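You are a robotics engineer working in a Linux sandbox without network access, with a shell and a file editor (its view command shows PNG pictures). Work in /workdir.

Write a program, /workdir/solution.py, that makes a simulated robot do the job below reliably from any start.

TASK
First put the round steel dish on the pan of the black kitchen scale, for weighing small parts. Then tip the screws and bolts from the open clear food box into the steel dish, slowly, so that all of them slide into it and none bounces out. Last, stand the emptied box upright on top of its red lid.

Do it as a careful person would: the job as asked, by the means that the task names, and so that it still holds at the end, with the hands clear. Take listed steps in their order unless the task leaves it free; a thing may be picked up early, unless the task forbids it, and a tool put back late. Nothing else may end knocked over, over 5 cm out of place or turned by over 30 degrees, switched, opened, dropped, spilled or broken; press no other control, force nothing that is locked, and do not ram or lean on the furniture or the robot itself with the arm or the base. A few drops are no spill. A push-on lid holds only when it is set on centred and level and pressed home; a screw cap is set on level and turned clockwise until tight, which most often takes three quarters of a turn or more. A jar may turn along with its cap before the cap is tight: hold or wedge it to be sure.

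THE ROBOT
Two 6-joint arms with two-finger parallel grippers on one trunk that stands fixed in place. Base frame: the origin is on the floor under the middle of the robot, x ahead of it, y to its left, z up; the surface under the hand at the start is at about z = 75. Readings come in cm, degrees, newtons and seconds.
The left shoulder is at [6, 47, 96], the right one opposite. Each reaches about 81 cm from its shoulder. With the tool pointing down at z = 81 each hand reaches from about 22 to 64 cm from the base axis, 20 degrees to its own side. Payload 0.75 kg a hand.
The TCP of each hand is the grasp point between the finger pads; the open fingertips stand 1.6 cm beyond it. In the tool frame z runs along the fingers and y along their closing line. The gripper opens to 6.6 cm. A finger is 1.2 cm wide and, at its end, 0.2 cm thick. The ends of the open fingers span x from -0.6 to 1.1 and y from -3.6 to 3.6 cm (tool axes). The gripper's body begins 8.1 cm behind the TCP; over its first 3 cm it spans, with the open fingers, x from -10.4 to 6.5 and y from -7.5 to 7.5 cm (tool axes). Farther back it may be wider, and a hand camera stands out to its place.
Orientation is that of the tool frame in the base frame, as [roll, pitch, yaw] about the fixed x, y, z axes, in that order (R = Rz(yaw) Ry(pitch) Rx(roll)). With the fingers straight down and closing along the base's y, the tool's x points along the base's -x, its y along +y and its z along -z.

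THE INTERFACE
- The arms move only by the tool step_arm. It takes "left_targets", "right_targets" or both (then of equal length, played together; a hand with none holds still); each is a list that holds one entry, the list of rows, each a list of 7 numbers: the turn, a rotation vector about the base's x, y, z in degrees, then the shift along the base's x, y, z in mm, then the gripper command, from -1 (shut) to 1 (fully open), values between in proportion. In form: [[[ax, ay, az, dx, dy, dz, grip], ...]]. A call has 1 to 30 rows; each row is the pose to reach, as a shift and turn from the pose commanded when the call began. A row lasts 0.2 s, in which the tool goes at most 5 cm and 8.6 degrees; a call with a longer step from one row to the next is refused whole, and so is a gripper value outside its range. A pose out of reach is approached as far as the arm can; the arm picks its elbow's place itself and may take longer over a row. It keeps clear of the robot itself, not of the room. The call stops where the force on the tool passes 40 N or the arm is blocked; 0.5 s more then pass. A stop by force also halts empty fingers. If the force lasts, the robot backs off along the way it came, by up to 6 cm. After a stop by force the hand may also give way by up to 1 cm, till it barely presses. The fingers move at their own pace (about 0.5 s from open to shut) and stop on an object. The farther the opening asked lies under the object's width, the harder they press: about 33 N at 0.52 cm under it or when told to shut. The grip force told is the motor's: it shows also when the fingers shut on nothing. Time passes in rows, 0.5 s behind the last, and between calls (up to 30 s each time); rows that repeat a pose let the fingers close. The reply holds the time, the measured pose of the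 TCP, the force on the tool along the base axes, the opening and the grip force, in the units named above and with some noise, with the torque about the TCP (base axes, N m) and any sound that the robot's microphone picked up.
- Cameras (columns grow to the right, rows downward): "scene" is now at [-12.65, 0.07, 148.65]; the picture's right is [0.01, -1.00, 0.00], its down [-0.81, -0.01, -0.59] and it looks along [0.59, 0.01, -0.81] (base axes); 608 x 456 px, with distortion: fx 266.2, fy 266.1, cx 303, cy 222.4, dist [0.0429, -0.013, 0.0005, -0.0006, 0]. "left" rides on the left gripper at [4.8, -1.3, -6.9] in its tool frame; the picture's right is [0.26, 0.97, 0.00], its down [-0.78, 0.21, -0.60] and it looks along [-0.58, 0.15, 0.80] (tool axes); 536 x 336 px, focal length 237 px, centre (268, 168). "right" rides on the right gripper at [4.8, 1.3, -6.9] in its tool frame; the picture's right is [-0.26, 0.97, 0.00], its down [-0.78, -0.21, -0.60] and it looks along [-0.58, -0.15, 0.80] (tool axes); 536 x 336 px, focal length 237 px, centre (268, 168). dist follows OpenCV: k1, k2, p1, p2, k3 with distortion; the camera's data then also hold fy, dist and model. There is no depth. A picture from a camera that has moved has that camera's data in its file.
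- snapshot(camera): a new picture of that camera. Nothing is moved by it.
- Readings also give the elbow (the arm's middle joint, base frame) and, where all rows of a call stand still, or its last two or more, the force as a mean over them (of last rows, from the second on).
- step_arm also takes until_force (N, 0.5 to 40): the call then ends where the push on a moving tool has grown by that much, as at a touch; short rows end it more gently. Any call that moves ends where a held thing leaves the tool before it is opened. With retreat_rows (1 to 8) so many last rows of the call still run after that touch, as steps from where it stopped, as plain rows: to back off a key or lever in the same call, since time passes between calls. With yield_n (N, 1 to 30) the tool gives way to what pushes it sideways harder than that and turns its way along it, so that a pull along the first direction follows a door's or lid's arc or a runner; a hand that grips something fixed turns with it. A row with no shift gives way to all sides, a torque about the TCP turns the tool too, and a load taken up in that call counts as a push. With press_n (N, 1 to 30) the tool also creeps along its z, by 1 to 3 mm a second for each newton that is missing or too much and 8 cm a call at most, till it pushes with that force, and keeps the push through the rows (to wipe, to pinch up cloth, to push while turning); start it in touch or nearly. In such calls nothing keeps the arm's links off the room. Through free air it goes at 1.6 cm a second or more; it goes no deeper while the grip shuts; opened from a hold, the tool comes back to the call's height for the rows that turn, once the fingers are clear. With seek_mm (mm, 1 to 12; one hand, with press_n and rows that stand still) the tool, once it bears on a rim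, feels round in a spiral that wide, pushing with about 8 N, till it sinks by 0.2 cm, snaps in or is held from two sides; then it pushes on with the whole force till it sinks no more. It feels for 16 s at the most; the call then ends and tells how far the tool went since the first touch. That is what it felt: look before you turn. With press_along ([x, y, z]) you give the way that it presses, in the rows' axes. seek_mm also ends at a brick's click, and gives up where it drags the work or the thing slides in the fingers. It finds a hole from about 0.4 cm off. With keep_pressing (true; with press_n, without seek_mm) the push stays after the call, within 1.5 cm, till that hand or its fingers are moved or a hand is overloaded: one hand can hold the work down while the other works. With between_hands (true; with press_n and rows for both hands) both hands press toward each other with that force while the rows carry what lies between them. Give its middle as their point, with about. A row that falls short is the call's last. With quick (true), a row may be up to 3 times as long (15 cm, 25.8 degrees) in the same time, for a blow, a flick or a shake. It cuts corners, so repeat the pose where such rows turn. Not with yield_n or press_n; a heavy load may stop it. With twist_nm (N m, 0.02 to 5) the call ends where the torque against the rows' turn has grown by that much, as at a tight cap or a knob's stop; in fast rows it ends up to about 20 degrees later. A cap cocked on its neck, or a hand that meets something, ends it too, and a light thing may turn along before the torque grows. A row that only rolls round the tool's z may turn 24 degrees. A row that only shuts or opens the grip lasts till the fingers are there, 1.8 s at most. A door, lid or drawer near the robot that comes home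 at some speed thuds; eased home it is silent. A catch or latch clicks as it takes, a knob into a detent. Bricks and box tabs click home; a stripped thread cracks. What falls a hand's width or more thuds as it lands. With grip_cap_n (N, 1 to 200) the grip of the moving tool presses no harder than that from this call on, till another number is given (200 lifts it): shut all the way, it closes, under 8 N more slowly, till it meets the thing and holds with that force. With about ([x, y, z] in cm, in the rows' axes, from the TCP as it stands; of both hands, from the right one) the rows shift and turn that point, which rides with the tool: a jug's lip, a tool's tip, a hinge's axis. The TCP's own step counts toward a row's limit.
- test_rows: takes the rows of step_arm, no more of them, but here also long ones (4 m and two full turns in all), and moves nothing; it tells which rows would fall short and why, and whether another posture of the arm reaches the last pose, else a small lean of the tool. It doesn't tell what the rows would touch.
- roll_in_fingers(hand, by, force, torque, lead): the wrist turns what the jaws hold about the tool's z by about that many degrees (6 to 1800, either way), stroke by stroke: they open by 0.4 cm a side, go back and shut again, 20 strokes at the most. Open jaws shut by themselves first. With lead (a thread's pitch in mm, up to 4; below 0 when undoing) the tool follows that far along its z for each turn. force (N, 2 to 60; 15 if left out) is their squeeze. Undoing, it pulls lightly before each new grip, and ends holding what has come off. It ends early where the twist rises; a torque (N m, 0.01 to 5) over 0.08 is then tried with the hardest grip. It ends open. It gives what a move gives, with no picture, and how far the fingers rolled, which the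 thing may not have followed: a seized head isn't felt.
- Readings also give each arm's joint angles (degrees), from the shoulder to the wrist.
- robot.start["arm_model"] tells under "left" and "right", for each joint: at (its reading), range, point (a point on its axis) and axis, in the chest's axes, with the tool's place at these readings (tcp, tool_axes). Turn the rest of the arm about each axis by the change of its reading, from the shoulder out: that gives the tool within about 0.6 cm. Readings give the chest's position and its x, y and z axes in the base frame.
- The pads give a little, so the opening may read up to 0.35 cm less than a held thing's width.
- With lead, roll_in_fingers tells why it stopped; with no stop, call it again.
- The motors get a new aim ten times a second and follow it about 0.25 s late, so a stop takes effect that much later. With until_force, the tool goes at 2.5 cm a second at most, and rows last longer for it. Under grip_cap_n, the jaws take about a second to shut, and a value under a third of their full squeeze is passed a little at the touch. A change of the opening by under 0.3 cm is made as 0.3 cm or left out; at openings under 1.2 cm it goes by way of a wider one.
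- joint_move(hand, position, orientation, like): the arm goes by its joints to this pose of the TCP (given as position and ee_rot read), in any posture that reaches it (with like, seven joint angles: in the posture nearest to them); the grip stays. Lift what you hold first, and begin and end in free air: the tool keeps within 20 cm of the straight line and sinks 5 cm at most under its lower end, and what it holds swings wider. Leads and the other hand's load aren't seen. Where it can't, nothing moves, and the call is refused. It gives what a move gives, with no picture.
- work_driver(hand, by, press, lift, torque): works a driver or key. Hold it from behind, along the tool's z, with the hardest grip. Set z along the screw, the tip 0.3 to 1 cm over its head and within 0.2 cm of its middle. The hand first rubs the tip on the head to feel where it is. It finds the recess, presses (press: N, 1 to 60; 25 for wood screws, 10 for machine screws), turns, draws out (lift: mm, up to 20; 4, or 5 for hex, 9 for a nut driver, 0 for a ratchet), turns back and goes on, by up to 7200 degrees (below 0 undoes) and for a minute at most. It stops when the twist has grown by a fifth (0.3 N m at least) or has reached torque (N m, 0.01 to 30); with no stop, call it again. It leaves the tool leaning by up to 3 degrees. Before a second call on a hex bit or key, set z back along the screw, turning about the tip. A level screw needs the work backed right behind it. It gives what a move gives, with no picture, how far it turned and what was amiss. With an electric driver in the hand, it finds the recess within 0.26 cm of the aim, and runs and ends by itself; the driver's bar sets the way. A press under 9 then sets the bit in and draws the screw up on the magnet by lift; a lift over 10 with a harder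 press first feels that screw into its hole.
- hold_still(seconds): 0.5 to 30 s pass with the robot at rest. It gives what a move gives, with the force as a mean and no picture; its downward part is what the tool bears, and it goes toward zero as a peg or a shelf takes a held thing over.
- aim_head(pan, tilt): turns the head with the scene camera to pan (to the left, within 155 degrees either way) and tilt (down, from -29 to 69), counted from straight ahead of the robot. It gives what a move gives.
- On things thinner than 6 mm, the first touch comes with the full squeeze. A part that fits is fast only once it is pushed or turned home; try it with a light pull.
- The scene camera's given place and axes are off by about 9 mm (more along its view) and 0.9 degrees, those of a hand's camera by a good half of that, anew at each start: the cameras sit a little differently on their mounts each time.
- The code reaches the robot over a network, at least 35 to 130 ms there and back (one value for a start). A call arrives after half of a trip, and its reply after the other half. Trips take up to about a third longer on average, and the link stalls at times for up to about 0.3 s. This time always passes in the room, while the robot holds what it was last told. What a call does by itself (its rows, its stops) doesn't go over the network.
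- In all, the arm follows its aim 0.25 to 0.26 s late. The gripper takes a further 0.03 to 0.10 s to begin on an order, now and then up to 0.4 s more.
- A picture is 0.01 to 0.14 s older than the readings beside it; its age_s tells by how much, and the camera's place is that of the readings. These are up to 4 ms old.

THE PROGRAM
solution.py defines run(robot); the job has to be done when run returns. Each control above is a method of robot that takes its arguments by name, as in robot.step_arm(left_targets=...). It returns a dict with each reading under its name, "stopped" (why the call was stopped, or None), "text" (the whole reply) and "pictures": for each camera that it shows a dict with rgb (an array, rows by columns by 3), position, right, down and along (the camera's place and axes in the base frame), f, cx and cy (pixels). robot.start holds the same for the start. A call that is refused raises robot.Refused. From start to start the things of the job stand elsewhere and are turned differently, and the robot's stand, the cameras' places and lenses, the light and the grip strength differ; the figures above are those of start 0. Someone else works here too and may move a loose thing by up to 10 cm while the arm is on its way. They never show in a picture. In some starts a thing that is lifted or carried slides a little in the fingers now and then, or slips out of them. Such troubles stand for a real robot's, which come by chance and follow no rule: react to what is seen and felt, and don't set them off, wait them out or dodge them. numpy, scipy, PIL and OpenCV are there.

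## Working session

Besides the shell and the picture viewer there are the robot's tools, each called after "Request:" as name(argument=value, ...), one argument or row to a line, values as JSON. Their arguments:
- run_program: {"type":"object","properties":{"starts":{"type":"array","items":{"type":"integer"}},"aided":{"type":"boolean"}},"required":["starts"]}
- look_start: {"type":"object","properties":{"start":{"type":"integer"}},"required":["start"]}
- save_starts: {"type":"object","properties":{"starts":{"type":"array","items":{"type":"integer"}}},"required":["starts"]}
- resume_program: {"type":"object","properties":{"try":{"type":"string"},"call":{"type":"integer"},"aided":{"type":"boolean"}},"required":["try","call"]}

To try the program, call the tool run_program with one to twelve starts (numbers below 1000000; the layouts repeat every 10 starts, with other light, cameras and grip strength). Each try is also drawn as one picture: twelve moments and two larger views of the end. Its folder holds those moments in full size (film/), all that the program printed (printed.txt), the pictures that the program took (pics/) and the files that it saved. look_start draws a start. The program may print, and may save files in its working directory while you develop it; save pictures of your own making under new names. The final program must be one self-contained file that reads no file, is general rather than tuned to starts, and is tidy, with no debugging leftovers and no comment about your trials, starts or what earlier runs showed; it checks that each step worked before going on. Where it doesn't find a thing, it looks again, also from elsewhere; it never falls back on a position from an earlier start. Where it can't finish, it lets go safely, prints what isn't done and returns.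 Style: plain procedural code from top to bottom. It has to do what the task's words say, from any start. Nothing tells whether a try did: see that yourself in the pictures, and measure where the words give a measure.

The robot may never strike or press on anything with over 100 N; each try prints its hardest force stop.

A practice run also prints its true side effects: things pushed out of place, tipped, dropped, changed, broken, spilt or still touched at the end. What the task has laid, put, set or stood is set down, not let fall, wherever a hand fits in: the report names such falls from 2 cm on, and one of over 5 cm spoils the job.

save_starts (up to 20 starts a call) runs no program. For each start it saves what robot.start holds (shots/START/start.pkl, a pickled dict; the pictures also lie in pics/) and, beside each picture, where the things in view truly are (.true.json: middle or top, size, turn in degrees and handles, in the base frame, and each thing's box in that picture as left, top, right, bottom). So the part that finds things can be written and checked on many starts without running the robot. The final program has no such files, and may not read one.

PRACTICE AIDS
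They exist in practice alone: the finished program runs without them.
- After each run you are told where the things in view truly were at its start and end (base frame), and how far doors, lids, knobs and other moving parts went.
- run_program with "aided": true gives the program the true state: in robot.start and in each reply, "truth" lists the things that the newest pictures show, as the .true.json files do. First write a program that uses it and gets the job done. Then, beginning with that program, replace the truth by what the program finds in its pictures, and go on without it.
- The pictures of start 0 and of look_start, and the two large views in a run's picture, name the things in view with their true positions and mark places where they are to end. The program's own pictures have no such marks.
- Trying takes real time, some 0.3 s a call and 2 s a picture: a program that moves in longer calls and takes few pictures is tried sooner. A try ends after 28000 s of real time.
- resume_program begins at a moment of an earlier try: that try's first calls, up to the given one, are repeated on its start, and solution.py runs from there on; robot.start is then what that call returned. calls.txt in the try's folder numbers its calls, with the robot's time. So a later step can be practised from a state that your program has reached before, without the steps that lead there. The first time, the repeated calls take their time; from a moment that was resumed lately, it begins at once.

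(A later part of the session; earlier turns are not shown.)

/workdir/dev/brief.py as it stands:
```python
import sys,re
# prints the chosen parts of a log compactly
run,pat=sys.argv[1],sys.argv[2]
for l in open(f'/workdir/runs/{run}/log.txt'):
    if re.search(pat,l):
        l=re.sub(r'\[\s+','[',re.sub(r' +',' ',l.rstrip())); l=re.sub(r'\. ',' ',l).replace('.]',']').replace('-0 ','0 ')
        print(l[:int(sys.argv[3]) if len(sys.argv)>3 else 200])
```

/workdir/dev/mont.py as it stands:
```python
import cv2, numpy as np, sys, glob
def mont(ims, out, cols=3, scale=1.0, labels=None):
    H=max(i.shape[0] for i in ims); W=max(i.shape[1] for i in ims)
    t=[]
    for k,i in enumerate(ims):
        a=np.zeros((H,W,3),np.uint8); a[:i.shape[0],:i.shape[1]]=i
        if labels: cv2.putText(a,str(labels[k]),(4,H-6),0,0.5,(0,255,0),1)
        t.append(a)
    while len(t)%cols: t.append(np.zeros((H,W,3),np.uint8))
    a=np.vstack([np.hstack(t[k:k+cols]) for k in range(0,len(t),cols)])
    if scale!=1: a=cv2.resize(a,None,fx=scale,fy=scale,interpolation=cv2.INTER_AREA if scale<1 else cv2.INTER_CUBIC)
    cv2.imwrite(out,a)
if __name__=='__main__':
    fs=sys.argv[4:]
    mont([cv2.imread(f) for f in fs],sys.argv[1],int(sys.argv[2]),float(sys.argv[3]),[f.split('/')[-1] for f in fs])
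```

View /workdir/runs/024_start8887/film.png

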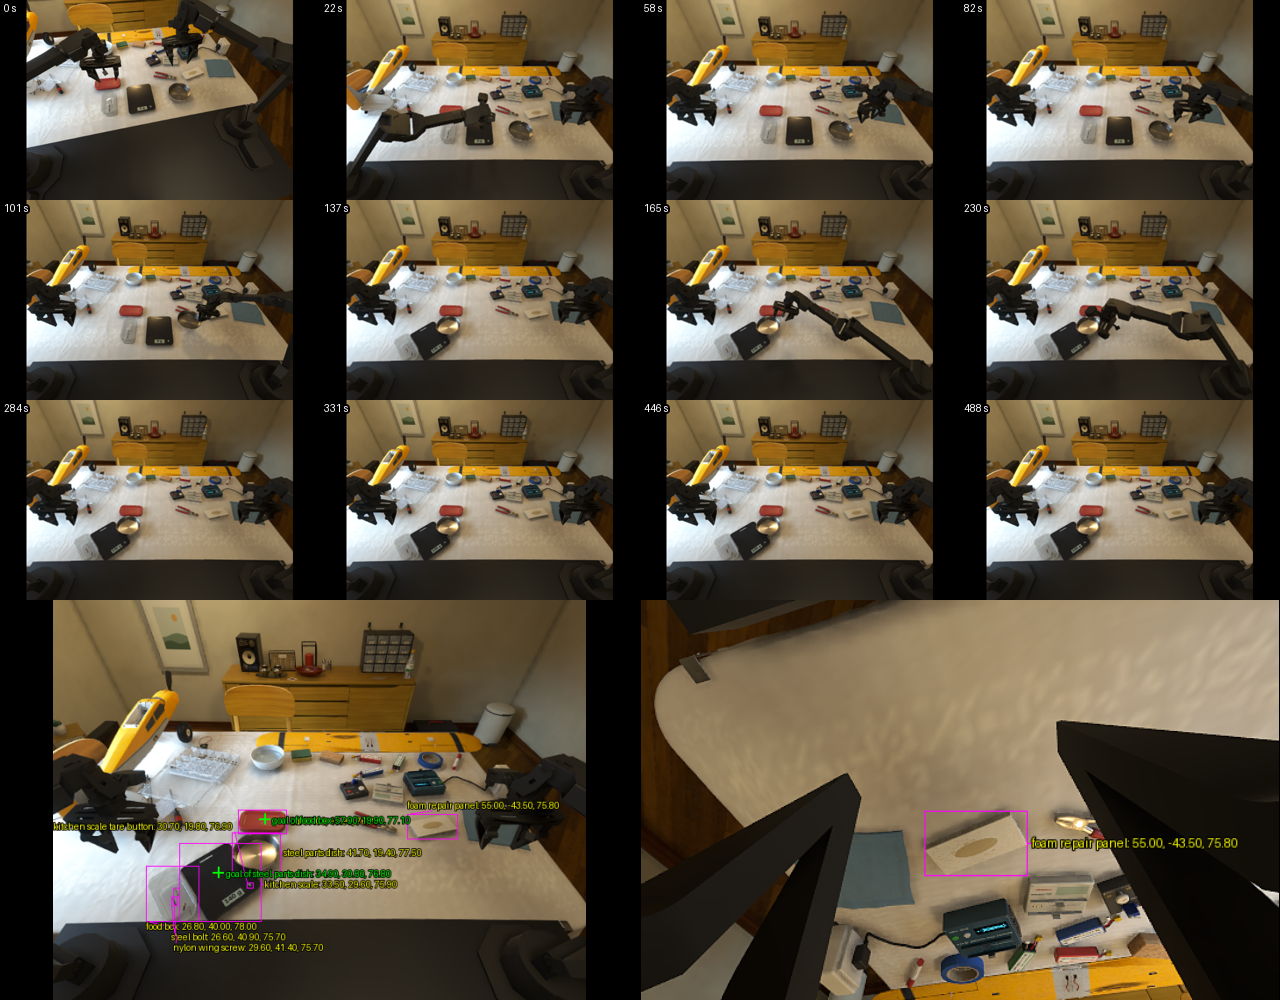

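```bash
cd /workdir; ls runs/024_start8887/pics | grep png | tr '\n' ' '; awk '{printf "%s:%s:%s ", $1,$2,substr($4,1,4)}' runs/024_start8887/calls.txt | cut -c1-2500; echo; cat dev/wrap.py; cat dev/faults.py; cat dev/plan.json
```

```text
000_left.png 000_right.png 000_scene.png 008_scene.png 015_left.png 021_left.png 029_left.png 035_left.png 045_right.png 052_right.png 057_right.png 066_right.png 069_right.png 077_scene.png 084_scene.png 088_scene.png 108_scene.png 117_right.png 121_right.png 137_scene.png 141_left.png 147_left.png 154_left.png 159_left.png 170_right.png 175_right.png 180_right.png 193_right.png 197_right.png 215_scene.png 223_right.png 227_right.png 244_scene.png 248_left.png 254_left.png 260_left.png 265_left.png 275_right.png 281_right.png 285_right.png 298_right.png 302_right.png 323_scene.png 330_right.png 334_right.png 1:2.0:step 2:4.0:step 3:5.8:step 4:7.6:step 5:8.8:aim_ 6:9.9:hold 7:10.0:snap 8:16.9:step 9:18.9:step 10:20.9:step 11:22.0:hold 12:22.0:snap 13:25.4:step 14:27.4:step 15:29.4:step 16:30.4:hold 17:30.5:snap 18:33.8:step 19:35.6:step 20:37.4:step 21:39.2:step 22:40.2:hold 23:40.3:snap 24:43.6:step 25:45.4:step 26:47.2:step 27:48.3:hold 28:48.4:snap 29:51.8:step 30:53.8:step 31:55.8:step 32:57.5:step 33:59.3:step 34:61.1:step 35:62.2:hold 36:62.3:snap 37:65.7:step 38:67.7:step 39:69.7:step 40:70.8:hold 41:70.8:snap 42:74.1:step 43:75.7:step 44:76.8:hold 45:76.9:snap 46:80.2:step 47:82.0:step 48:83.8:step 49:85.4:step 50:87.0:step 51:88.1:hold 52:88.2:snap 53:90.7:step 54:91.8:hold 55:91.8:snap 56:94.6:step 57:96.4:step 58:98.2:step 59:100.0:step 60:101.1:hold 61:101.2:snap 62:103.0:step 63:104.8:step 64:106.8:step 65:107.8:step 66:108.9:hold 67:109.0:snap 68:112.5:step 69:113.5:step 70:114.6:hold 71:114.7:snap 72:118.0:step 73:119.5:step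 74:120.5:step 75:122.0:step 76:123.6:step 77:125.2:step 78:126.6:step 79:127.6:step 80:129.7:step 81:131.7:step 82:133.7:step 83:135.7:step 84:136.7:step 85:137.7:step 86:138.8:aim_ 87:139.8:hold 88:139.9:snap 89:148.2:step 90:150.2:step 91:152.2:step 92:154.2:step 93:155.4:step 94:156.4:hold 95:156.5:snap 96:158.9:step 97:159.8:step 98:160.9:hold 99:161.0:snap 100:162.9:step 101:164.3:step 102:165.3:step 103:167.4:step 104:169.4:step 105:171.4:step 106:173.4:step 107:174.8:step 108:175.8:step 109:176.7:step 110:177.8:step 111:178.9:aim_ 112:180.0:hold 113:180.1:snap 114:185.9:step 115:187.5:step 116:188.6:hold 117:188.7:snap 118:192.0:step 119:194.0:step 120:196.0:step 121:197.1:hold 122:197.2:snap 123:200.3:step 124:202.1:step 125:203.8:step 126:205.7:step 127:206.7:hold 128:206.8:snap 129:209.7:step 130:211.6:step 131:213.4:step 132:214.5:hold 133:214.6:snap 134:217.6:step 135:219.4:step 136:221.3:step 137:223.1:step 138:224.8:step 139:226.6:step 140:228.4:step 141:229.5:hold 142:229.6:snap 143:232.9:step 144:234.9:step 145:236.9:step 146:238.0:hold 147:238.1:snap 148:240.9:step 149:242.5:step 150:243.5:hold 151:243.6:snap 152:245.9:step 153:247.9:step 154:250.0:step 155:251.9:step 156:253.9:step 157:255.9:step 158:257.9:step 159:259.9:step 160:261.9:step 161:262.9:step 162:264.0:hold 163:264.1:snap 164:265.8:step 165:266.7:step 166:267.8:hold 167:267.9:snap 168:269.6:step 169:270.8:step 170:272.1:step 171:273.5:step 172:274.5:step 173:276.5:step 174:278.5:step 175:280.5:step 176:282.5:step 177:283.9:step 178:284.8:step 17

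import sys,os,pickle,time,importlib,traceback
sys.path.insert(0,'/workdir/dev')
import numpy as np
np.set_printoptions(precision=1,suppress=True,linewidth=200)
import main
NAME={'scale':'kitchen scale','lid':'lid','dish':'steel parts dish','box':'food box'}
HALF={'scale':.9,'lid':1.3,'dish':2.1,'box':3.05}
def run(robot,tweak=None):
    importlib.reload(main); M=main
    F=open('log.txt','w'); L=[]; S={'truth':None,'q':[],'calls':0}
    pickle.dump({k:v for k,v in robot.start.items() if k!='pictures'},open('start.pkl','wb'))
    def P(*a): print(*a,file=F,flush=True)
    def things():
        t=S['truth']; return (t['things'] if isinstance(t,dict) else t) or []
    def tr(n):
        t=[x for x in things() if x['name']==NAME[n]]
        return t[0] if t else None
    def state(w,n):
        if n not in w['things']: return n+' ?'
        T=M.thing_pose(w,n); c=(T@[0,0,HALF[n],1])[:3]; t=tr(n); tilt=np.degrees(np.arccos(min(1,T[2,2])))
        return f"{n} {c} h{M.heading(T):.0f} t{tilt:.0f}"+(f" ERR {c-t['centre']} true t{t['tilt']} low {t['foot_top_z'][0]}" if t else '')
    def stack(): return [f.name for f in traceback.extract_stack() if f.filename.endswith('main.py') and f.name not in('run','do_job','<listcomp>','<genexpr>','<lambda>')]
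    def look(w,cam):
        w['reading']=robot.hold_still(seconds=.5); r=robot.snapshot(camera=cam); S['truth']=r.get('truth'); S['calls']+=2
        tag='/'.join(stack())
        L.append(dict(tag=tag,cam=cam,pic=dict(r['pictures'][cam]),r={k:v for k,v in w['reading'].items() if k!='pictures'},truth=S['truth'],
            w={k:w[k].copy() for k in('x','P','things','holder')}))
        P(f"#{len(L)-1} call {S['calls']} t{w['reading']['time_s']} LOOK {cam} {tag}")
        return M.read_picture(w,cam,r['pictures'][cam])
    M.look=look
    oq=M.quality
    def quality(w,v,n,x):
        q=oq(w,v,n,x); S['q'].append(f'{n[0]}{q*100:.0f}'); return q
    M.quality=quality
    def wrapv(fn):
        o=getattr(M,fn)
        def f(w,v,names,*a,**k):
            S['q']=[]; r=o(w,v,names,*a,**k)
            P('    ',fn,r,' '.join(S['q']),'|',' | '.join(state(w,n) for n in([names] if isinstance(names,str) else names)))
            L[-1]['after']={k:w[k].copy() for k in('x','P','things','holder')}
            return r
        setattr(M,fn,f)
    wrapv('observe'); wrapv('locate')
    on=M.nudge
    def nudge(w,h,way,count,*a,**o):
        r=on(w,h,way,count,*a,**o); R=w['reading']; S['truth']=R.get('truth'); S['calls']+=1
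        x=[l[:150] for l in R['text'].split('\n') if not l.startswith(('left_','right_','left j','right j','chest','head','time_s'))]
        held=[n for n,hh in w['holder'].items() if hh==h]
        P(f"  c{S['calls']} {h[0]} {(stack()or[''])[0]} {way} n{count} -> {M.hand_pose(w,h)[:3,3]} F{np.array(R[h+'_wrist_force']).round().astype(int)} o{R[h+'_opening']}",*(state(w,n) for n in held),*x)
        if 'pour' in stack() and S['truth']: P('        screws',[x['centre'] for x in things() if x['name'].endswith(('bolt','screw'))])
        return r
    M.nudge=nudge
    osc=M.shows_screws
    def shows(w,v):
        r=osc(w,v); P('     screws seen',r); return r
    M.shows_screws=shows
    if tweak: tweak(M)
    t0=time.time()
    try: M.run(robot)
    finally:
        pickle.dump(L,open('log.pkl','wb')); P('real',time.time()-t0); F.close()
import os,re,traceback,json
import numpy as np
def stack(): return [f.name for f in traceback.extract_stack() if f.filename.endswith('main.py')]
def drop_when(M,name,cond,times=1):
    """split each carry into short bits; let the thing fall once cond(world, stack) holds"""
    on=M.nudge; S={'left':times}
    def nudge(w,h,way,count,*a,**o):
        if not(S['left'] and w['holder'].get(name)==h and np.any(way) and not o and 'make_safe' not in stack()): return on(w,h,way,count,*a,**o)
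        n=max(1,int(np.linalg.norm(way[:3])/2.5))
        for i in range(n):
            r=on(w,h,way/n,max(2,count//n),*a,**o)
            if r: return r
            if cond(w,stack()):
                S['left']-=1
                print('FAULT drop',name,M.thing_pose(w,name)[:3,3].round(1))
                z=[0]*6
                w['robot'].step_arm(**{h+'_targets':[[z+[-.5]]*4]})
                w['reading']=w['robot'].step_arm(**{h+'_targets':[[z+[-1]]*4]})
                return 'the held thing left the tool (injected)'
    M.nudge=nudge
def pos(M,w,n): return M.thing_pose(w,n)[:3,3]
def tilt(M,w,n): return np.degrees(np.arccos(min(1,M.thing_pose(w,n)[2,2])))
def dish_at(d):
    return lambda M: drop_when(M,'dish',lambda w,s:('set_on_seat' in s or 'bring_over_pan' in s) and abs(pos(M,w,'dish')[1]-pos(M,w,'scale')[1])<d)
def box_lift(M): drop_when(M,'box',lambda w,s:'pick_up' in s and pos(M,w,'box')[2]>78.5)
def box_high(M): drop_when(M,'box',lambda w,s:'pour' in s and pos(M,w,'box')[2]>81.5)
def box_tilt(t): return lambda M: drop_when(M,'box',lambda w,s:'pour' in s and tilt(M,w,'box')>t)
def box_back(t): return lambda M: drop_when(M,'box',lambda w,s:'is_empty' in s and tilt(M,w,'box')<t)
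def box_to_lid(d): return lambda M: drop_when(M,'box',lambda w,s:'set_on_seat' in s and abs(pos(M,w,'box')[0]-pos(M,w,'lid')[0])<d)
def abort_at(t):
    def tw(M):
        oc=M.carry; S=[1]
        def carry(w,n,*a,**k):
            oc(w,n,*a,**k)
            if S and 'pour' in stack() and tilt(M,w,'box')>t: S.pop(); raise M.Setback('injected')
        M.carry=carry
    return tw
def short_pour(t):
    def tw(M):
        op,opp=M.pour,M.pouring_pose; S=[1]
        def pour(w):
            if S: S.pop(); M.pouring_pose=lambda w,a,h:opp(w,min(a,t),h)
            op(w); M.pouring_pose=opp
        M.pour=pour
    return tw
def blind(M):
    ol=M.locate; S={('survey','dish'),('survey','box'),('survey','scale'),('survey','lid'),('close_in','dish'),('close_in','box'),('set_on_seat','lid')}
    def locate(w,v,n,*a,**k):
        key=(stack()[-1],n)
        if key in S: S.discard(key); print('FAULT blind',key); return False
        return ol(w,v,n,*a,**k)
    M.locate=locate
def pick():
    plan=json.load(open('/workdir/dev/plan.json'))
    m=re.search(r'start(\d+)',os.getcwd())
    if m: what=plan.get(m.group(1))
    else: what=None; print('cwd',os.getcwd())
    print('scenario',what)
    return eval(what) if what else None
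def shifted(M):
    """the belief is put off by 9 cm, as if the thing had been moved"""
    op,os_=M.pick_up,M.set_on_seat; S={'box':(-4,8),'scale':(5,-7),'lid':(-6,6.5)}
    def off(w,n):
        if n in S: w['things'][n]=M.pose((*S.pop(n),0))@w['things'][n]; print('FAULT shifted',n)
    def pick_up(w,n): off(w,n); op(w,n)
    def set_on_seat(w,n,*a): off(w,M.SEATS[n][0]); os_(w,n,*a)
    M.pick_up,M.set_on_seat=pick_up,set_on_seat
{"80":"dish_at(20)","82":"dish_at(3)","83":"dish_at(11)"}
```

```bash
cd /workdir; python3 - <<'E'
import cv2,numpy as np
d='runs/024_start8887/pics/'
t=[cv2.resize(cv2.imread(d+n+'_scene.png')[200:380,170:440],None,fx=2.6,fy=2.6,interpolation=cv2.INTER_CUBIC) for n in('077','084','088','108')]
cv2.imwrite('m.png',np.vstack([np.hstack(t[:2]),np.hstack(t[2:])]))
t=[cv2.imread(d+n+'_right.png') for n in('066','069')]
cv2.imwrite('m1.png',np.hstack(t))
E
```

```text
(no output)
```

View /workdir/m.png

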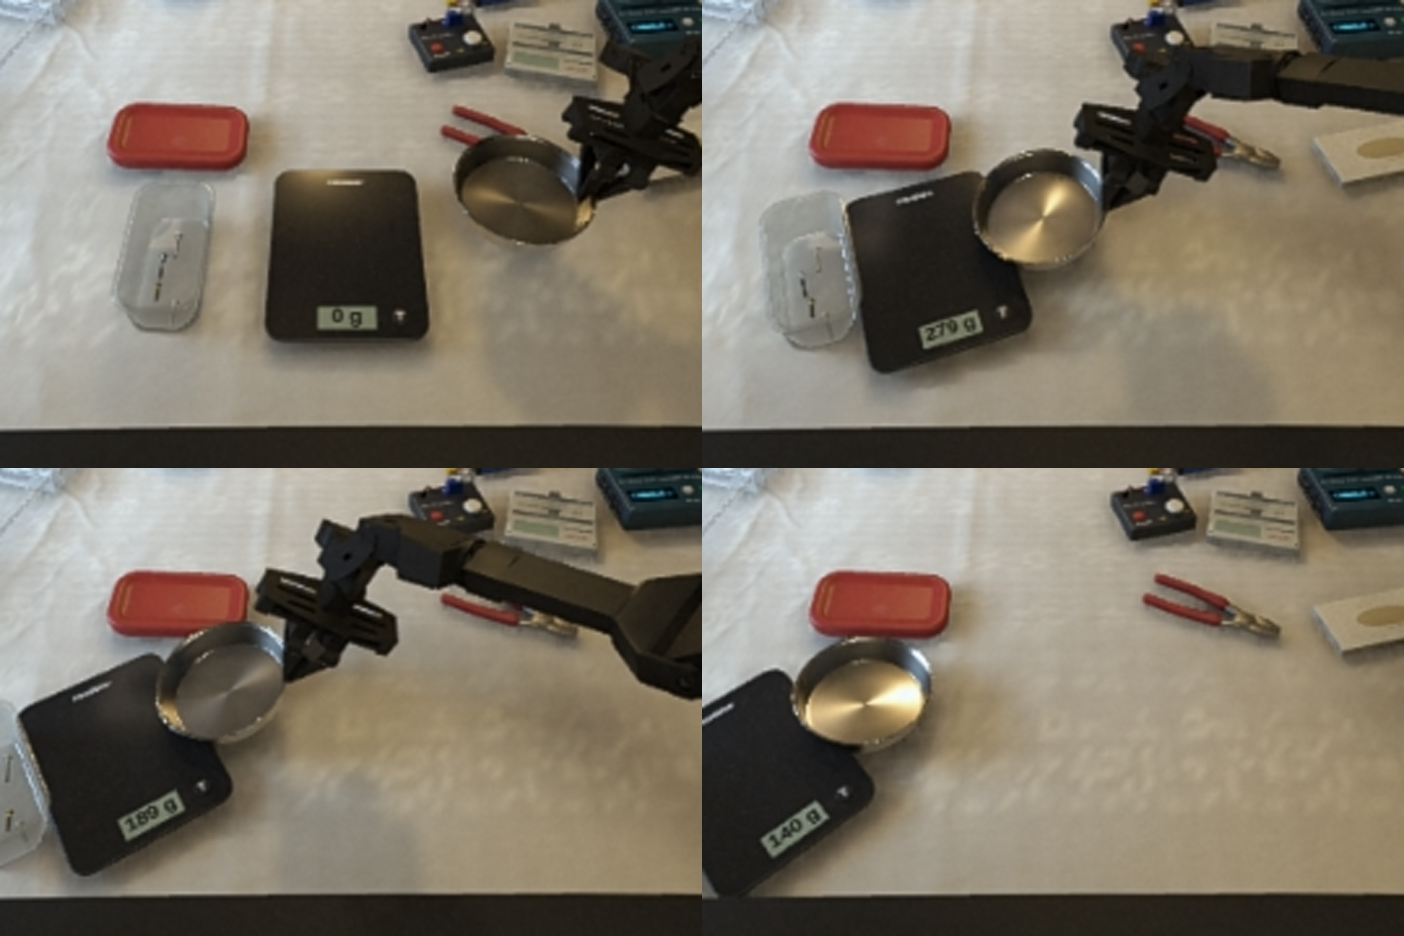

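```bash
cd /workdir; echo '{}' > dev/plan.json; cp dev/solution_wrap.py solution.py; cat solution.py
```

```text
import sys; sys.path.insert(0,'/workdir/dev')
import importlib, wrap, faults
def run(robot): wrap.run(robot, importlib.reload(faults).pick())
```

Request:
run_program(
  starts=[8887],
  aided=true,
)

```text
start 8887: the program ran to its end; ended at 277 s after 173 calls; force stops 0; side effects: none; picture: runs/025_start8887/film.png
truly, at the start (base frame, cm): steel parts dish middle [38.0, -27.2, 77.1], turned -119.0 degrees; kitchen scale pan top [41.8, -1.0, 76.8], turned -90.0 degrees; food box middle [38.0, 18.0, 78.0], turned 0.0 degrees; steel bolt middle [38.3, 19.2, 75.6], turned -90.0 degrees; brass bolt middle [35.2, 19.2, 75.6], turned -90.0 degrees; nylon wing screw middle [41.0, 18.0, 75.7], turned -90.0 degrees; nylon wing screw middle [32.6, 17.1, 75.7], turned -90.0 degrees; lid middle [57.0, 19.9, 76.3], turned -90.0 degrees; kitchen scale middle [40.0, -1.0, 75.9], turned -90.0 degrees; kitchen scale tare button middle [31.4, -6.5, 76.9], slid to -0.0 (shut 0.0, open 0.2); pliers middle [55.8, -21.7, 75.8], turned -118.0 degrees
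truly, at the end (base frame, cm): steel parts dish middle [42.2, -0.9, 78.9], turned -125.0 degrees; kitchen scale pan top [41.8, -1.0, 76.8], turned -90.0 degrees; food box middle [57.0, 19.9, 79.8], turned -90.0 degrees; steel bolt middle [43.7, 3.2, 78.5], turned 155.0 degrees; brass bolt middle [44.7, 4.2, 79.1], turned 140.0 degrees; nylon wing screw middle [39.4, -2.3, 78.5], turned -38.0 degrees; nylon wing screw middle [40.9, 1.4, 78.5], turned 150.0 degrees; lid middle [57.0, 20.0, 76.3], turned -90.0 degrees; foam repair panel middle [55.0, -43.5, 75.8], turned -76.0 degrees; kitchen scale tare button middle [31.4, -6.5, 76.9], slid to -0.0 (shut 0.0, open 0.2)
truly, parts that move: kitchen scale tare button slides from 0 (shut) to 2 (open) mm: -0 at the start, -0 to -0 on the way, -0 at the end; servo tester knob turns from -120 (shut) to 120 (open) degrees: -120 at the start, -120 to -120 on the way, -120 at the end; servo tester power button slides from 0 (shut) to 2 (open) mm: -0 at the start, -0 to -0 on the way, -0 at the end; servo arm turns from -60 (shut) to 60 (open) degrees: -60 at the start, -60 to -60 on the way, -60 at the end; compartment box lid turns from 0 (shut) to 181 (open) degrees: 181 at the start, 181 to 181 on the way, 181 at the end
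scenario None
Done.
```

```bash
cd /workdir; cat > solution.py <<'E'
def run(robot):
    s=robot.start
    print({k:s[k] for k in s if k.startswith('right_') and 'joint' not in k and 'elbow' not in k})
    for cam in ('scene','right'):
        r=robot.snapshot(camera=cam)
    r=robot.snapshot(camera='scene')
    t=r['truth']; t=t['things'] if isinstance(t,dict) else t
    for x in t:
        if x['name'] in('steel parts dish','kitchen scale'): print({k:v for k,v in x.items() if k in('name','centre','tilt','foot_top_z','size','up','axes')})
E
grep -n "c5[4-9] \|c6[0-9] \|LOOK scene bring" -A0 runs/025_start8887/log.txt | cut -c1-260; grep -A2 "LOOK scene bring" runs/025_start8887/log.txt | cut -c1-260
```

```text
58:  c55 r pick_up [-0.1  2.4 -5.4 -0.3  0.   0.3] n7 -> [ 37.5 -34.2  78.5] F[-4 -2  6] o6.59
59:  c56 r pick_up [0. 0. 0. 0. 0. 0.] n4 -> [ 37.5 -34.2  78.3] F[-1 -1  3] o0.38
60:  c57 r pick_up [ 0.   0.   4.3 -0.1  0.  -0. ] n6 -> [ 37.3 -34.1  82.5] F[ -3  -1 -15] o0.32 dish [ 37.4 -27.4  81.2] h1 t1 ERR [-1.  -0.7  0.6] true t2 low 78.1
61:  c58 r bring_over_pan [ 4.3  7.7  2.4  0.2 -0.8 -0. ] n6 -> [ 41.4 -27.   84.4] F[-15  -5  -2] o0.32 dish [ 41.4 -20.3  83. ] h1 t2 ERR [-1.  -0.8  0.7] true t1 low 80.1
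62:#10 call 60 t99.3 LOOK scene bring_over_pan
--
64:  c61 r bring_over_pan [ 0.1  0.   0.5 -0.3 -0.   0. ] n2 -> [ 41.5 -26.9  84.7] F[ -2   0 -14] o0.32 dish [ 41.6 -19.7  83.3] h1 t0 ERR [-0.8 -0.2  0.7] true t1 low 80.3
65:  c62 r bring_over_pan [ 0.   9.2  0.1  0.1 -0.1 -0. ] n6 -> [ 41.7 -18.1  84.9] F[-14 -10  -1] o0.32 dish [ 41.8 -10.9  83.4] h1 t1 ERR [-0.7 -0.2  0.7] true t1 low 80.5
66:  c63 r bring_over_pan [-0.1  9.7  0.2  1.1  0.2  0.1] n6 -> [41.8 -8.8 84.4] F[-16 -14   0] o0.32 dish [41.9 -1.6 82.9] h1 t1 ERR [-0.6 -0.2  0.6] true t1 low 80.0
67:  c64 r set_on_seat [-0.2  0.4 -1.1  1.2 -0.1 -0. ] n2 -> [41.7 -8.2 83.3] F[4 2 4] o0.32 dish [41.8 -1.  81.9] h1 t0 ERR [-0.6 -0.2  0.6] true t1 low 79.1
--
71:  c67 r set_on_seat [-0.1 -0.1 -0.7  0.9  1.6  0. ] n3 -> [41.7 -8.4 82.5] F[-6 -5  1] o0.32 dish [41.7 -1.2 80.7] h2 t1 ERR [-0.6 -0.3 -0.1] true t3 low 78.3
72:  c68 r set_on_seat [ 0.   0.  -0.4  0.   0.   0. ] n3 -> [41.6 -8.4 82.1] F[3 3 4] o0.32 dish [41.6 -1.2 80.3] h1 t1 ERR [-0.7 -0.3  0. ] true t3 low 77.8
73:  c69 r set_on_seat [ 0  0 -4  0  0  0] n25 -> [41.6 -8.5 80.8] F[-6 -6 -2] o0.32 dish [41.5 -1.3 79. ] h2 t1 ERR [-0.7 -0.3 -0.1] true t3 low 76.5 stopped in row 13 (right hand): the force on the tool changed by as much as was asked; the commanded pose now
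#10 call 60 t99.3 LOOK scene bring_over_pan
     observe ['dish'] d40 | dish [ 41.6 -19.7  83.1] h1 t0 ERR [-0.8 -0.2  0.8] true t1 low 80.1
  c61 r bring_over_pan [ 0.1  0.   0.5 -0.3 -0.   0. ] n2 -> [ 41.5 -26.9  84.7] F[ -2   0 -14] o0.32 dish [ 41.6 -19.7  83.3] h1 t0 ERR [-0.8 -0.2  0.7] true t1 low 80.3
```

Request:
resume_program(
  try="024_start8887",
  call=60,
  aided=true,
)

```text
start 8887: the program ran to its end; ended at 101 s after 3 calls; force stops 0; side effects: parts dish is still touched; picture: runs/026_start8887/film.png
truly, at the start (base frame, cm): steel parts dish middle [38.0, -27.2, 77.1], turned -119.0 degrees; kitchen scale pan top [41.8, -1.0, 76.8], turned -90.0 degrees; food box middle [38.0, 18.0, 78.0], turned 0.0 degrees; steel bolt middle [38.3, 19.2, 75.6], turned -90.0 degrees; brass bolt middle [35.2, 19.2, 75.6], turned -90.0 degrees; nylon wing screw middle [41.0, 18.0, 75.7], turned -90.0 degrees; nylon wing screw middle [32.6, 17.1, 75.7], turned -90.0 degrees; lid middle [57.0, 19.9, 76.3], turned -90.0 degrees; kitchen scale middle [40.0, -1.0, 75.9], turned -90.0 degrees; kitchen scale tare button middle [31.4, -6.5, 76.9], slid to -0.0 (shut 0.0, open 0.2); pliers middle [55.8, -21.7, 75.8], turned -118.0 degrees
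truly, at the end (base frame, cm): steel parts dish middle [41.7, -19.7, 83.3], turned -117.0 degrees; kitchen scale pan top [41.8, -1.0, 76.8], turned -90.0 degrees; food box middle [38.0, 18.0, 78.0], turned 0.0 degrees; steel bolt middle [38.3, 19.2, 75.6], turned -90.0 degrees; brass bolt middle [35.2, 19.2, 75.6], turned -90.0 degrees; nylon wing screw middle [41.0, 18.0, 75.7], turned -90.0 degrees; nylon wing screw middle [32.6, 17.1, 75.7], turned -90.0 degrees; lid middle [57.0, 19.9, 76.3], turned -90.0 degrees; pliers middle [55.8, -21.7, 75.8], turned -118.0 degrees; foam repair panel middle [55.0, -43.5, 75.8], turned -76.0 degrees; kitchen scale tare button middle [31.4, -6.5, 76.9], slid to -0.0 (shut 0.0, open 0.2); kitchen scale middle [40.0, -1.0, 75.9], turned -90.0 degrees; cell checker middle [72.5, -30.5, 76.8], turned -103.0 degrees; servo tester knob middle [73.1, -19.1, 78.6], turned to -120.0 degrees (shut -120.0, open 120.0); servo tester middle [75.0, -16.5, 77.4], turned -74.0 degrees; pack charger middle [78.5, -46.8, 77.9], turned -83.0 degrees
truly, parts that move: kitchen scale tare button slides from 0 (shut) to 2 (open) mm: -0 at the start, -0 to -0 on the way, -0 at the end; servo tester knob turns from -120 (shut) to 120 (open) degrees: -120 at the start, -120 to -120 on the way, -120 at the end
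{'right_position': [41.74, -26.76, 83.95], 'right_ee_rot': [159.9, 1.0, 178.6], 'right_wrist_force': [-15.3, -5.5, -0.9], 'right_mean force': [-14.5, -6.04, -1.62], 'right_ft_torque': [-0.15, -0.35, -0.18], 'right_opening': 0.4, 'right_grip_force': 32.9}
{'name': 'steel parts dish', 'centre': [41.7, -19.7, 83.3], 'size': [15.0, 14.6, 4.2], 'tilt': 1, 'foot_top_z': [80.9, 85.6]}
{'name': 'kitchen scale', 'centre': [40.0, -1.0, 75.9], 'size': [17.0, 22.0, 1.8], 'tilt': 0, 'foot_top_z': [75.0, 76.8]}
```

Request:
resume_program(
  try="024_start8887",
  call=62,
  aided=true,
)

```text
start 8887: the program ran to its end; ended at 103 s after 3 calls; force stops 0; side effects: parts dish is still touched; picture: runs/027_start8887/film.png
truly, at the start (base frame, cm): steel parts dish middle [38.0, -27.2, 77.1], turned -119.0 degrees; kitchen scale pan top [41.8, -1.0, 76.8], turned -90.0 degrees; food box middle [38.0, 18.0, 78.0], turned 0.0 degrees; steel bolt middle [38.3, 19.2, 75.6], turned -90.0 degrees; brass bolt middle [35.2, 19.2, 75.6], turned -90.0 degrees; nylon wing screw middle [41.0, 18.0, 75.7], turned -90.0 degrees; nylon wing screw middle [32.6, 17.1, 75.7], turned -90.0 degrees; lid middle [57.0, 19.9, 76.3], turned -90.0 degrees; kitchen scale middle [40.0, -1.0, 75.9], turned -90.0 degrees; kitchen scale tare button middle [31.4, -6.5, 76.9], slid to -0.0 (shut 0.0, open 0.2); pliers middle [55.8, -21.7, 75.8], turned -118.0 degrees
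truly, at the end (base frame, cm): steel parts dish middle [42.2, -19.5, 83.3], turned -117.0 degrees; kitchen scale pan top [41.8, -1.0, 76.8], turned -90.0 degrees; food box middle [38.0, 18.0, 78.0], turned 0.0 degrees; nylon wing screw middle [32.6, 17.1, 75.7], turned -90.0 degrees; lid middle [57.0, 19.9, 76.3], turned -90.0 degrees; pliers middle [55.8, -21.7, 75.8], turned -118.0 degrees; foam repair panel middle [55.0, -43.5, 75.8], turned -76.0 degrees; kitchen scale tare button middle [31.4, -6.5, 76.9], slid to -0.0 (shut 0.0, open 0.2); kitchen scale middle [40.0, -1.0, 75.9], turned -90.0 degrees; cell checker middle [72.5, -30.5, 76.8], turned -103.0 degrees; servo tester knob middle [73.1, -19.1, 78.6], turned to -120.0 degrees (shut -120.0, open 120.0); servo tester middle [75.0, -16.5, 77.4], turned -74.0 degrees; pack charger middle [78.5, -46.8, 77.9], turned -83.0 degrees; cleaning rag middle [56.7, -66.8, 75.3], its own corners [[48.9, -54.7, 75.3], [44.6, -73.9, 75.3], [63.9, -78.3, 75.4], [68.3, -59.1, 75.3]], 100% lying open
truly, parts that move: kitchen scale tare button slides from 0 (shut) to 2 (open) mm: -0 at the start, -0 to -0 on the way, -0 at the end; servo tester knob turns from -120 (shut) to 120 (open) degrees: -120 at the start, -120 to -120 on the way, -120 at the end
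{'right_position': [42.29, -26.45, 84.17], 'right_ee_rot': [160.9, 0.7, 178.5], 'right_wrist_force': [-14.7, -5.7, -2.0], 'right_ft_torque': [-0.18, -0.29, -0.14], 'right_opening': 0.4, 'right_grip_force': 33.4}
{'name': 'steel parts dish', 'centre': [42.2, -19.5, 83.3], 'size': [15.0, 14.6, 4.2], 'tilt': 1, 'foot_top_z': [81.0, 85.6]}
{'name': 'kitchen scale', 'centre': [40.0, -1.0, 75.9], 'size': [17.0, 22.0, 1.8], 'tilt': 0, 'foot_top_z': [75.0, 76.8]}
```

Request:
resume_program(
  try="024_start8887",
  call=63,
  aided=true,
)

```text
start 8887: the program ran to its end; ended at 105 s after 3 calls; force stops 0; side effects: parts dish is still touched; picture: runs/028_start8887/film.png
truly, at the start (base frame, cm): steel parts dish middle [38.0, -27.2, 77.1], turned -119.0 degrees; kitchen scale pan top [41.8, -1.0, 76.8], turned -90.0 degrees; food box middle [38.0, 18.0, 78.0], turned 0.0 degrees; steel bolt middle [38.3, 19.2, 75.6], turned -90.0 degrees; brass bolt middle [35.2, 19.2, 75.6], turned -90.0 degrees; nylon wing screw middle [41.0, 18.0, 75.7], turned -90.0 degrees; nylon wing screw middle [32.6, 17.1, 75.7], turned -90.0 degrees; lid middle [57.0, 19.9, 76.3], turned -90.0 degrees; kitchen scale middle [40.0, -1.0, 75.9], turned -90.0 degrees; kitchen scale tare button middle [31.4, -6.5, 76.9], slid to -0.0 (shut 0.0, open 0.2); pliers middle [55.8, -21.7, 75.8], turned -118.0 degrees
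truly, at the end (base frame, cm): steel parts dish middle [42.8, -11.2, 79.5], turned -121.0 degrees; kitchen scale pan top [41.7, 1.2, 76.8], turned -87.0 degrees; food box middle [38.0, 18.0, 78.0], turned 0.0 degrees; nylon wing screw middle [32.6, 17.1, 75.7], turned -90.0 degrees; lid middle [57.0, 19.9, 76.3], turned -90.0 degrees; pliers middle [55.8, -21.7, 75.8], turned -118.0 degrees; kitchen scale tare button middle [31.6, -4.9, 76.9], slid to -0.0 (shut 0.0, open 0.2); kitchen scale middle [39.9, 1.0, 75.9], turned -87.0 degrees; foam repair panel middle [55.0, -43.5, 75.8], turned -76.0 degrees; servo tester knob middle [73.1, -19.1, 78.6], turned to -120.0 degrees (shut -120.0, open 120.0); servo tester middle [75.0, -16.5, 77.4], turned -74.0 degrees; cell checker middle [72.5, -30.5, 76.8], turned -103.0 degrees
truly, parts that move: kitchen scale tare button slides from 0 (shut) to 2 (open) mm: -0 at the start, -0 to -0 on the way, -0 at the end; servo tester knob turns from -120 (shut) to 120 (open) degrees: -120 at the start, -120 to -120 on the way, -120 at the end
{'right_position': [42.6, -17.87, 84.36], 'right_ee_rot': [161.1, 1.3, 178.2], 'right_wrist_force': [-14.2, -14.2, 1.3], 'right_ft_torque': [-0.13, -0.29, -0.09], 'right_opening': 0.44, 'right_grip_force': 33.4}
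{'name': 'steel parts dish', 'centre': [42.8, -11.2, 79.5], 'size': [15.0, 14.6, 4.2], 'tilt': 16, 'foot_top_z': [74.7, 84.3]}
{'name': 'kitchen scale', 'centre': [39.9, 1.0, 75.9], 'size': [17.0, 22.0, 1.8], 'tilt': 0, 'foot_top_z': [75.0, 76.8]}
```

```bash
cd /workdir; export OMP_NUM_THREADS=1; cat dev/v8.py; python3 dev/v8.py 2>&1 | cut -c1-220 | tail -40; python3 dev/brief.py 018_start71 'c(5[6-9]|6[0-9]|7[0-5]) |observe|locate' 230 | sed -n 14,45p
```

```text
import sys,glob,os; sys.path.insert(0,'/workdir/dev')
from o2 import *
for p in sorted(glob.glob('/workdir/runs/01*/log.pkl')):
    run=os.path.basename(os.path.dirname(p)); st,L=load(run); last={}; out=[]; rel={}
    for i,e in enumerate(L):
        for n in SHAPES:
            t=truth(e,n)
            if not t: continue
            c=np.array(t['centre'])
            if n in e['w']['holder']:
                last.pop(n,None)
                h=e['w']['holder'][n]; w=world_of(st); w.update(e['after'] if 'after' in e else e['w']); w['reading']=e['r']
                r=(inv(hand_pose(w,h))@np.r_[c,1])[:3]
                rel.setdefault(n,[]).append(r)
                continue
            if n in last and norm(c-last[n])>1.5: out.append(f"{n} moved {norm(c-last[n]):.0f} at #{i} {e['tag']}")
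            last[n]=c
    sl={n:round(float(max(norm(a-r[0]) for a in r)),1) for n,r in rel.items()}
    print(run,sl,out)
013_start34 {'dish': 0.2, 'box': 0.6} []
013_start35 {'dish': 0.2, 'box': 0.6} ['dish moved 10 at #9 pick_up/close_in']
013_start36 {'dish': 0.2, 'box': 0.6} []
013_start37 {'dish': 1.1, 'box': 1.3} []
014_start12 {'dish': 0.1, 'box': 1.0} []
015_start40 {'dish': 0.3, 'box': 1.2} []
015_start41 {'dish': 0.1, 'box': 0.0} []
015_start42 {'dish': 0.1, 'box': 0.0} []
015_start43 {'dish': 0.3, 'box': 0.9} ['box moved 8 at #34 pick_up/close_in']
015_start44 {'dish': 0.2, 'box': 1.0} []
015_start45 {'dish': 0.4, 'box': 1.3} []
015_start46 {'dish': 0.7, 'box': 1.2} ['dish moved 8 at #9 pick_up/close_in']
015_start47 {'dish': 1.2, 'box': 0.7} []
015_start48 {'dish': 0.3, 'box': 0.5} []
015_start49 {'dish': 0.6, 'box': 1.0} []
016_start50 {'dish': 0.4, 'box': 0.6} []
016_start51 {'dish': 0.0} []
016_start52 {'dish': 0.2, 'box': 0.3} []
016_start53 {'dish': 0.2, 'box': 0.0} []
016_start54 {'dish': 0.1, 'box': 0.8} []
016_start55 {'dish': 0.1, 'box': 0.8} []
016_start57 {'dish': 0.4, 'box': 1.1} ['box moved 9 at #48 pick_up/close_in']
016_start58 {'dish': 0.9, 'box': 0.6} []
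016_start59 {'dish': 0.2, 'box': 0.2} ['dish moved 6 at #9 pick_up/close_in']
017_start61 {'dish': 5.6, 'box': 1.6} []
017_start62 {'dish': 0.1, 'box': 0.5} []
017_start64 {'dish': 0.1, 'box': 0.7} []
017_start65 {'dish': 0.1, 'box': 0.8} ['dish moved 10 at #9 pick_up/close_in']
017_start66 {'dish': 0.3, 'box': 0.4} ['dish moved 7 at #9 pick_up/close_in']
017_start68 {'dish': 1.4, 'box': 1.6} ['box moved 7 at #62 pick_up/close_in']
018_start70 {'dish': 0.2, 'box': 0.2} []
018_start71 {'dish': 3.3, 'box': 1.1} ['dish moved 8 at #9 pick_up/close_in', 'scale moved 15 at #13 set_on_seat', 'box moved 8 at #13 set_on_seat', 'dish moved 2 at #40 set_on_seat/look_at_held_box/look_at', 'dish moved
018_start72 {'dish': 0.6, 'box': 0.6} []
018_start73 {'dish': 0.5, 'box': 0.4} []
018_start74 {'dish': 0.3, 'box': 1.1} []
018_start75 {'dish': 0.3, 'box': 0.5} []
018_start76 {'dish': 0.6, 'box': 0.5} []
018_start77 {'dish': 0.2, 'box': 0.6} []
018_start78 {'dish': 0.3, 'box': 0.8} []
018_start79 {'dish': 0.1, 'box': 0.6} []
 c56 r pick_up [-7.9 -6.3 7 -0.1 0.1 -0.3] n6 -> [26.4 -43.5 91.4] F[11 -1 -2] o6.59
 c57 r pick_up [0 -0.2 -0.4 0.2 0.7 -0.2] n2 -> [26.2 -43.7 90.8] F[-7 3 2] o6.59
 locate True d49 d49 | dish [30.7 -35.3 77.1] h0 t0 ERR [0.1 -0.5 0 ] true t0 low 75.0
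 c60 r pick_up [4.6 -0.7 -6.5 -0.2 -1.2 0.3] n5 -> [30.7 -44.5 84.4] F[-11 1 4] o6.59
 locate True d44 d45 | dish [30.8 -35.2 77.1] h0 t0 ERR [0.2 -0.4 0 ] true t0 low 75.0
 c63 r pick_up [0 2.6 -5.6 -0.2 0.5 -0.2] n8 -> [30.7 -42.1 78.7] F[3 -2 6] o6.59
 c64 r pick_up [0 0 0 0 0 0] n4 -> [30.6 -42.1 78.6] F[3 0 4] o0.26
 c65 r pick_up [0 0 4.3 0 0 0 ] n6 -> [30.8 -41.9 83.1] F[-2 -2 -12] o0.86 dish [31 -35 81.6] h0 t0 ERR [0.4 0.4 2.5] true t20 low 73.9
 observe ['dish'] d47 | dish [30.8 -34.8 82 ] h1 t3 ERR [0.1 -0.2 0.5] true t3 low 78.9
 c68 r set_on_seat [3.8 11.2 0 -1 0 0 ] n7 -> [34.5 -31 82.8] F[-10 -4 1] o0.22 dish [34.5 -23.9 81.4] h1 t2 ERR [0.3 -0.4 1.1] true t2 low 77.8
 c69 r set_on_seat [3.9 11.3 0.2 -0.9 -0.3 0.1] n7 -> [38.7 -19.8 82.8] F[-12 -11 0] o0.29 dish [38.6 -12.7 81.3] h1 t1 ERR [0.3 -0.1 2.9] true t11 low 74.4
 c70 r set_on_seat [3.7 11.5 0.6 -0.4 -0.6 0.1] n8 -> [42.4 -8.5 82.9] F[-14 -15 -1] o0.29 dish [42.3 -1.4 81.3] h2 t0 ERR [0.6 -0.1 2.8] true t12 low 74.3
 c71 r set_on_seat [0 0.2 0.6 0.4 0.2 -0.5] n2 -> [42.5 -8.3 83.2] F[-1 -7 -9] o0.29 dish [42.4 -1.2 81.6] h1 t0 ERR [0.6 0 3 ] true t13 low 74.2
 observe ['dish'] d34 | dish [41.3 -1.3 79.8] h4 t13 ERR [-0.5 -0.2 1.2] true t13 low 74.1
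 locate False s3 s28 | scale [40.5 -1.2 75.9] h1 t0 ERR [-2.2 -14.8 0 ] true t0 low 75.0
 c74 l make_safe [0 0 0 0 0 0] n4 -> [24.8 39.8 105 ] F[2 0 0] o6.59
 c75 l make_safe [0.2 0.2 0 2.6 2.5 1.1] n2 -> [25.2 39.9 104.7] F[-8 4 -9] o6.59
 locate True s7 s30 s54 s31 s29 | scale [43.6 13.8 75.9] h3 t0 ERR [0.9 0.1 0 ] true t0 low 75.0
 locate True l45 l52 l52 l52 l22 | lid [57.3 19.9 76.5] h-90 t3 ERR [-1 -0.5 0.2] true t3 low 75.0
 locate True d50 d49 d47 d21 d18 | dish [41.4 -3.1 76.4] h0 t2 ERR [0 -0.6 -0.7] true t0 low 75.0
 locate True b1 b29 b28 b10 b13 | box [37.9 25.3 78.1] h5 t0 ERR [-1 -0.5 0.1] true t0 low 75.0
 locate True d44 d54 | dish [41.2 -3 77 ] h0 t2 ERR [-0.2 -0.5 -0.1] true t0 low 75.0
 locate True d49 d44 | dish [41.2 -3 77.1] h0 t1 ERR [-0.2 -0.5 0 ] true t0 low 75.0
 observe ['dish'] d42 | dish [41.1 -3.1 81.2] h2 t3 ERR [0.3 -0.4 -0.4] true t5 low 78.7
 observe ['dish'] d40 | dish [44.5 13.3 80.4] h0 t2 ERR [0.4 -0.4 -0.6] true t2 low 78.6
 locate True s43 s44 | scale [42.8 13.4 75.9] h3 t0 ERR [0.1 -0.3 0 ] true t0 low 75.0
 locate True s52 s52 s52 s37 s52 | scale [42.9 13.4 75.9] h3 t0 ERR [0.2 -0.3 0 ] true t0 low 75.0
 locate True l49 l52 l52 l52 l21 | lid [57.3 19.8 76.5] h-90 t3 ERR [-1 -0.6 0.2] true t3 low 75.0
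 locate True d48 d48 d48 d20 d17 | dish [43.1 12.9 78.9] h0 t0 ERR [-0.5 -0.3 0 ] true t0 low 76.8
 locate True b29 b30 b29 b12 b14 | box [38.2 25.3 78.1] h5 t0 ERR [-0.7 -0.5 0.1] true t0 low 75.0
 locate True b29 b28 | box [38.5 25.2 78.1] h5 t0 ERR [-0.4 -0.6 0.1] true t0 low 75.0
 locate True b28 b24 | box [38.6 25.2 78.1] h4 t0 ERR [-0.3 -0.6 0.1] true t0 low 75.0
```

```bash
cd /workdir; cat dev/o2.py; cat dev/v6.py; grep -l "left the tool" runs/0*/printed.txt | while read f; do if ! grep -q FAULT $f; then echo $f $(grep -c "left the tool" $f) $(grep -o "(\(left\|right\) hand)" $f | head -3 | tr '\n' ' '); fi; done; ls -d runs/0* | wc -l
```

```text
import sys,pickle,time,cv2,numpy as np,types,copy
sys.path.insert(0,'/workdir/dev')
import main
from main import *
from mont import mont
np.set_printoptions(precision=2,suppress=True,linewidth=200)
NAME={'scale':'kitchen scale','lid':'lid','dish':'steel parts dish','box':'food box'}
HALF={'scale':.9,'lid':1.3,'dish':2.1,'box':3.05}
def load(run):
    return pickle.load(open(f'/workdir/runs/{run}/start.pkl','rb')),pickle.load(open(f'/workdir/runs/{run}/log.pkl','rb'))
def world_of(st): return new_world(types.SimpleNamespace(start=st))
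def truth(e,name):
    t=e.get('truth')
    if not t: return None
    t=t['things'] if isinstance(t,dict) else t
    a=t; t=[x for x in t if x['name']==NAME.get(name,name)]
    if not t and name=='scale': t=[dict(centre=np.array(x['top'])-[1.8,0,.9]) for x in a if x['name']=='kitchen scale pan']
    return t[0] if t else None
def centre(w,name): return (thing_pose(w,name)@[0,0,HALF[name],1])[:3]
def err(w,e,name):
    t=truth(e,name)
    return centre(w,name)-t['centre'] if t and name in w['things'] else np.full(3,np.nan)
def tc(L,e,name):
    i=[k for k,x in enumerate(L) if x is e][0]
    for x in sorted(range(len(L)),key=lambda k:abs(k-i)):
        t=truth(L[x],name)
        if t: return np.array(t['centre'])
def clone(w): return dict(w,**{k:w[k].copy() for k in ('x','P','things','holder')})
def view_of(w,e):
    w['reading']=e['r']; return read_picture(w,e['cam'],e['pic'])
def overlay(w,view,names,s=1):
    im=view['rgb'][...,::-1].copy()
    if s!=1: im=cv2.resize(im,None,fx=s,fy=s,interpolation=cv2.INTER_CUBIC)
    for name in names:
        if name not in w['things']: continue
        _,uv,_,shown=outline(view,name,seen_pose(w,view,name,w['x']),80)
        shown=shown>0
        for k,u in zip(np.nonzero(shown)[0],uv[shown]):
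            cv2.circle(im,tuple(np.rint(((u+.5)*s-.5)*16).astype(int)),12,[(0,255,0),(255,0,255),(0,0,255),(255,255,0),(255,0,0)][k//80],-1,cv2.LINE_AA,4)
    return im
RUNS=['007_start%d'%k for k in (10,12,13,14,15,16)]+['006_start%d'%k for k in (7,8,9,11)]
def pmap(f,xs):
    from multiprocessing import Pool
    cv2.setNumThreads(1)
    with Pool(2) as p: return p.map(f,xs,1)
# replays every logged look from the belief it had, with the present code; prints qualities and errors by kind of look
import sys,glob,os,collections; sys.path.insert(0,'/workdir/dev')
from o2 import *
import main as M
RUNS=sorted(os.path.basename(os.path.dirname(p)) for p in glob.glob('/workdir/runs/01[01]_*/log.pkl'))+['012_start30','013_start32','013_start35','013_start36','015_start46','015_start47']
def job(run):
    st,L=load(run); res=[]
    for i,e in enumerate(L):
        w=world_of(st); w.update({k:v.copy() for k,v in e['w'].items()}); tag=e['tag']
        if not (tag=='survey' or tag.startswith(('calibrate','pick_up/close_in','set_on_seat'))): continue
        v=view_of(w,e); Q={}
        oq=M.quality
        def q(w_,v_,n,x): Q[n]=oq(w_,v_,n,x); return Q[n]
        M.quality=q
        if tag=='survey':
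            names=list(SHAPES); [M.locate(w,v,n,True) for n in names]; tag+='0' if i==0 else ''
        elif tag.startswith('calibrate'): names=M.observe(w,v,list(SHAPES))
        elif tag.startswith('pick_up'): names=['dish' if e['cam']=='right' else 'box']; M.locate(w,v,names[0])
        else:
            n=list(w['holder'])[0]; M.follow(w,v,n); names=[n,SEATS[n][0]]; M.locate(w,v,names[1])
        M.quality=oq
        for n in names: res.append((tag.split('/')[0],n,Q[n],np.linalg.norm(err(w,e,n)),run,i))
    return res
if __name__=='__main__':
    R=sum(pmap(job,RUNS),[]); G=collections.defaultdict(list)
    for r in R: G[r[:2]].append(r[2:])
    for k,g in sorted(G.items()):
        q=np.array([x[0] for x in g]); er=np.array([x[1] for x in g])
        print(k,len(g),'q min %.2f p10 %.2f med %.2f'%(q.min(),np.percentile(q,10),np.median(q)),g[q.argmin()][2:],'err med %.1f max %.1f'%(np.nanmedian(er),np.nanmax(er)),g[np.nanargmax(er)][2:])
runs/018_start71/printed.txt 1 (right hand) (right hand)
runs/023_start103/printed.txt 1 (right hand)
118
```

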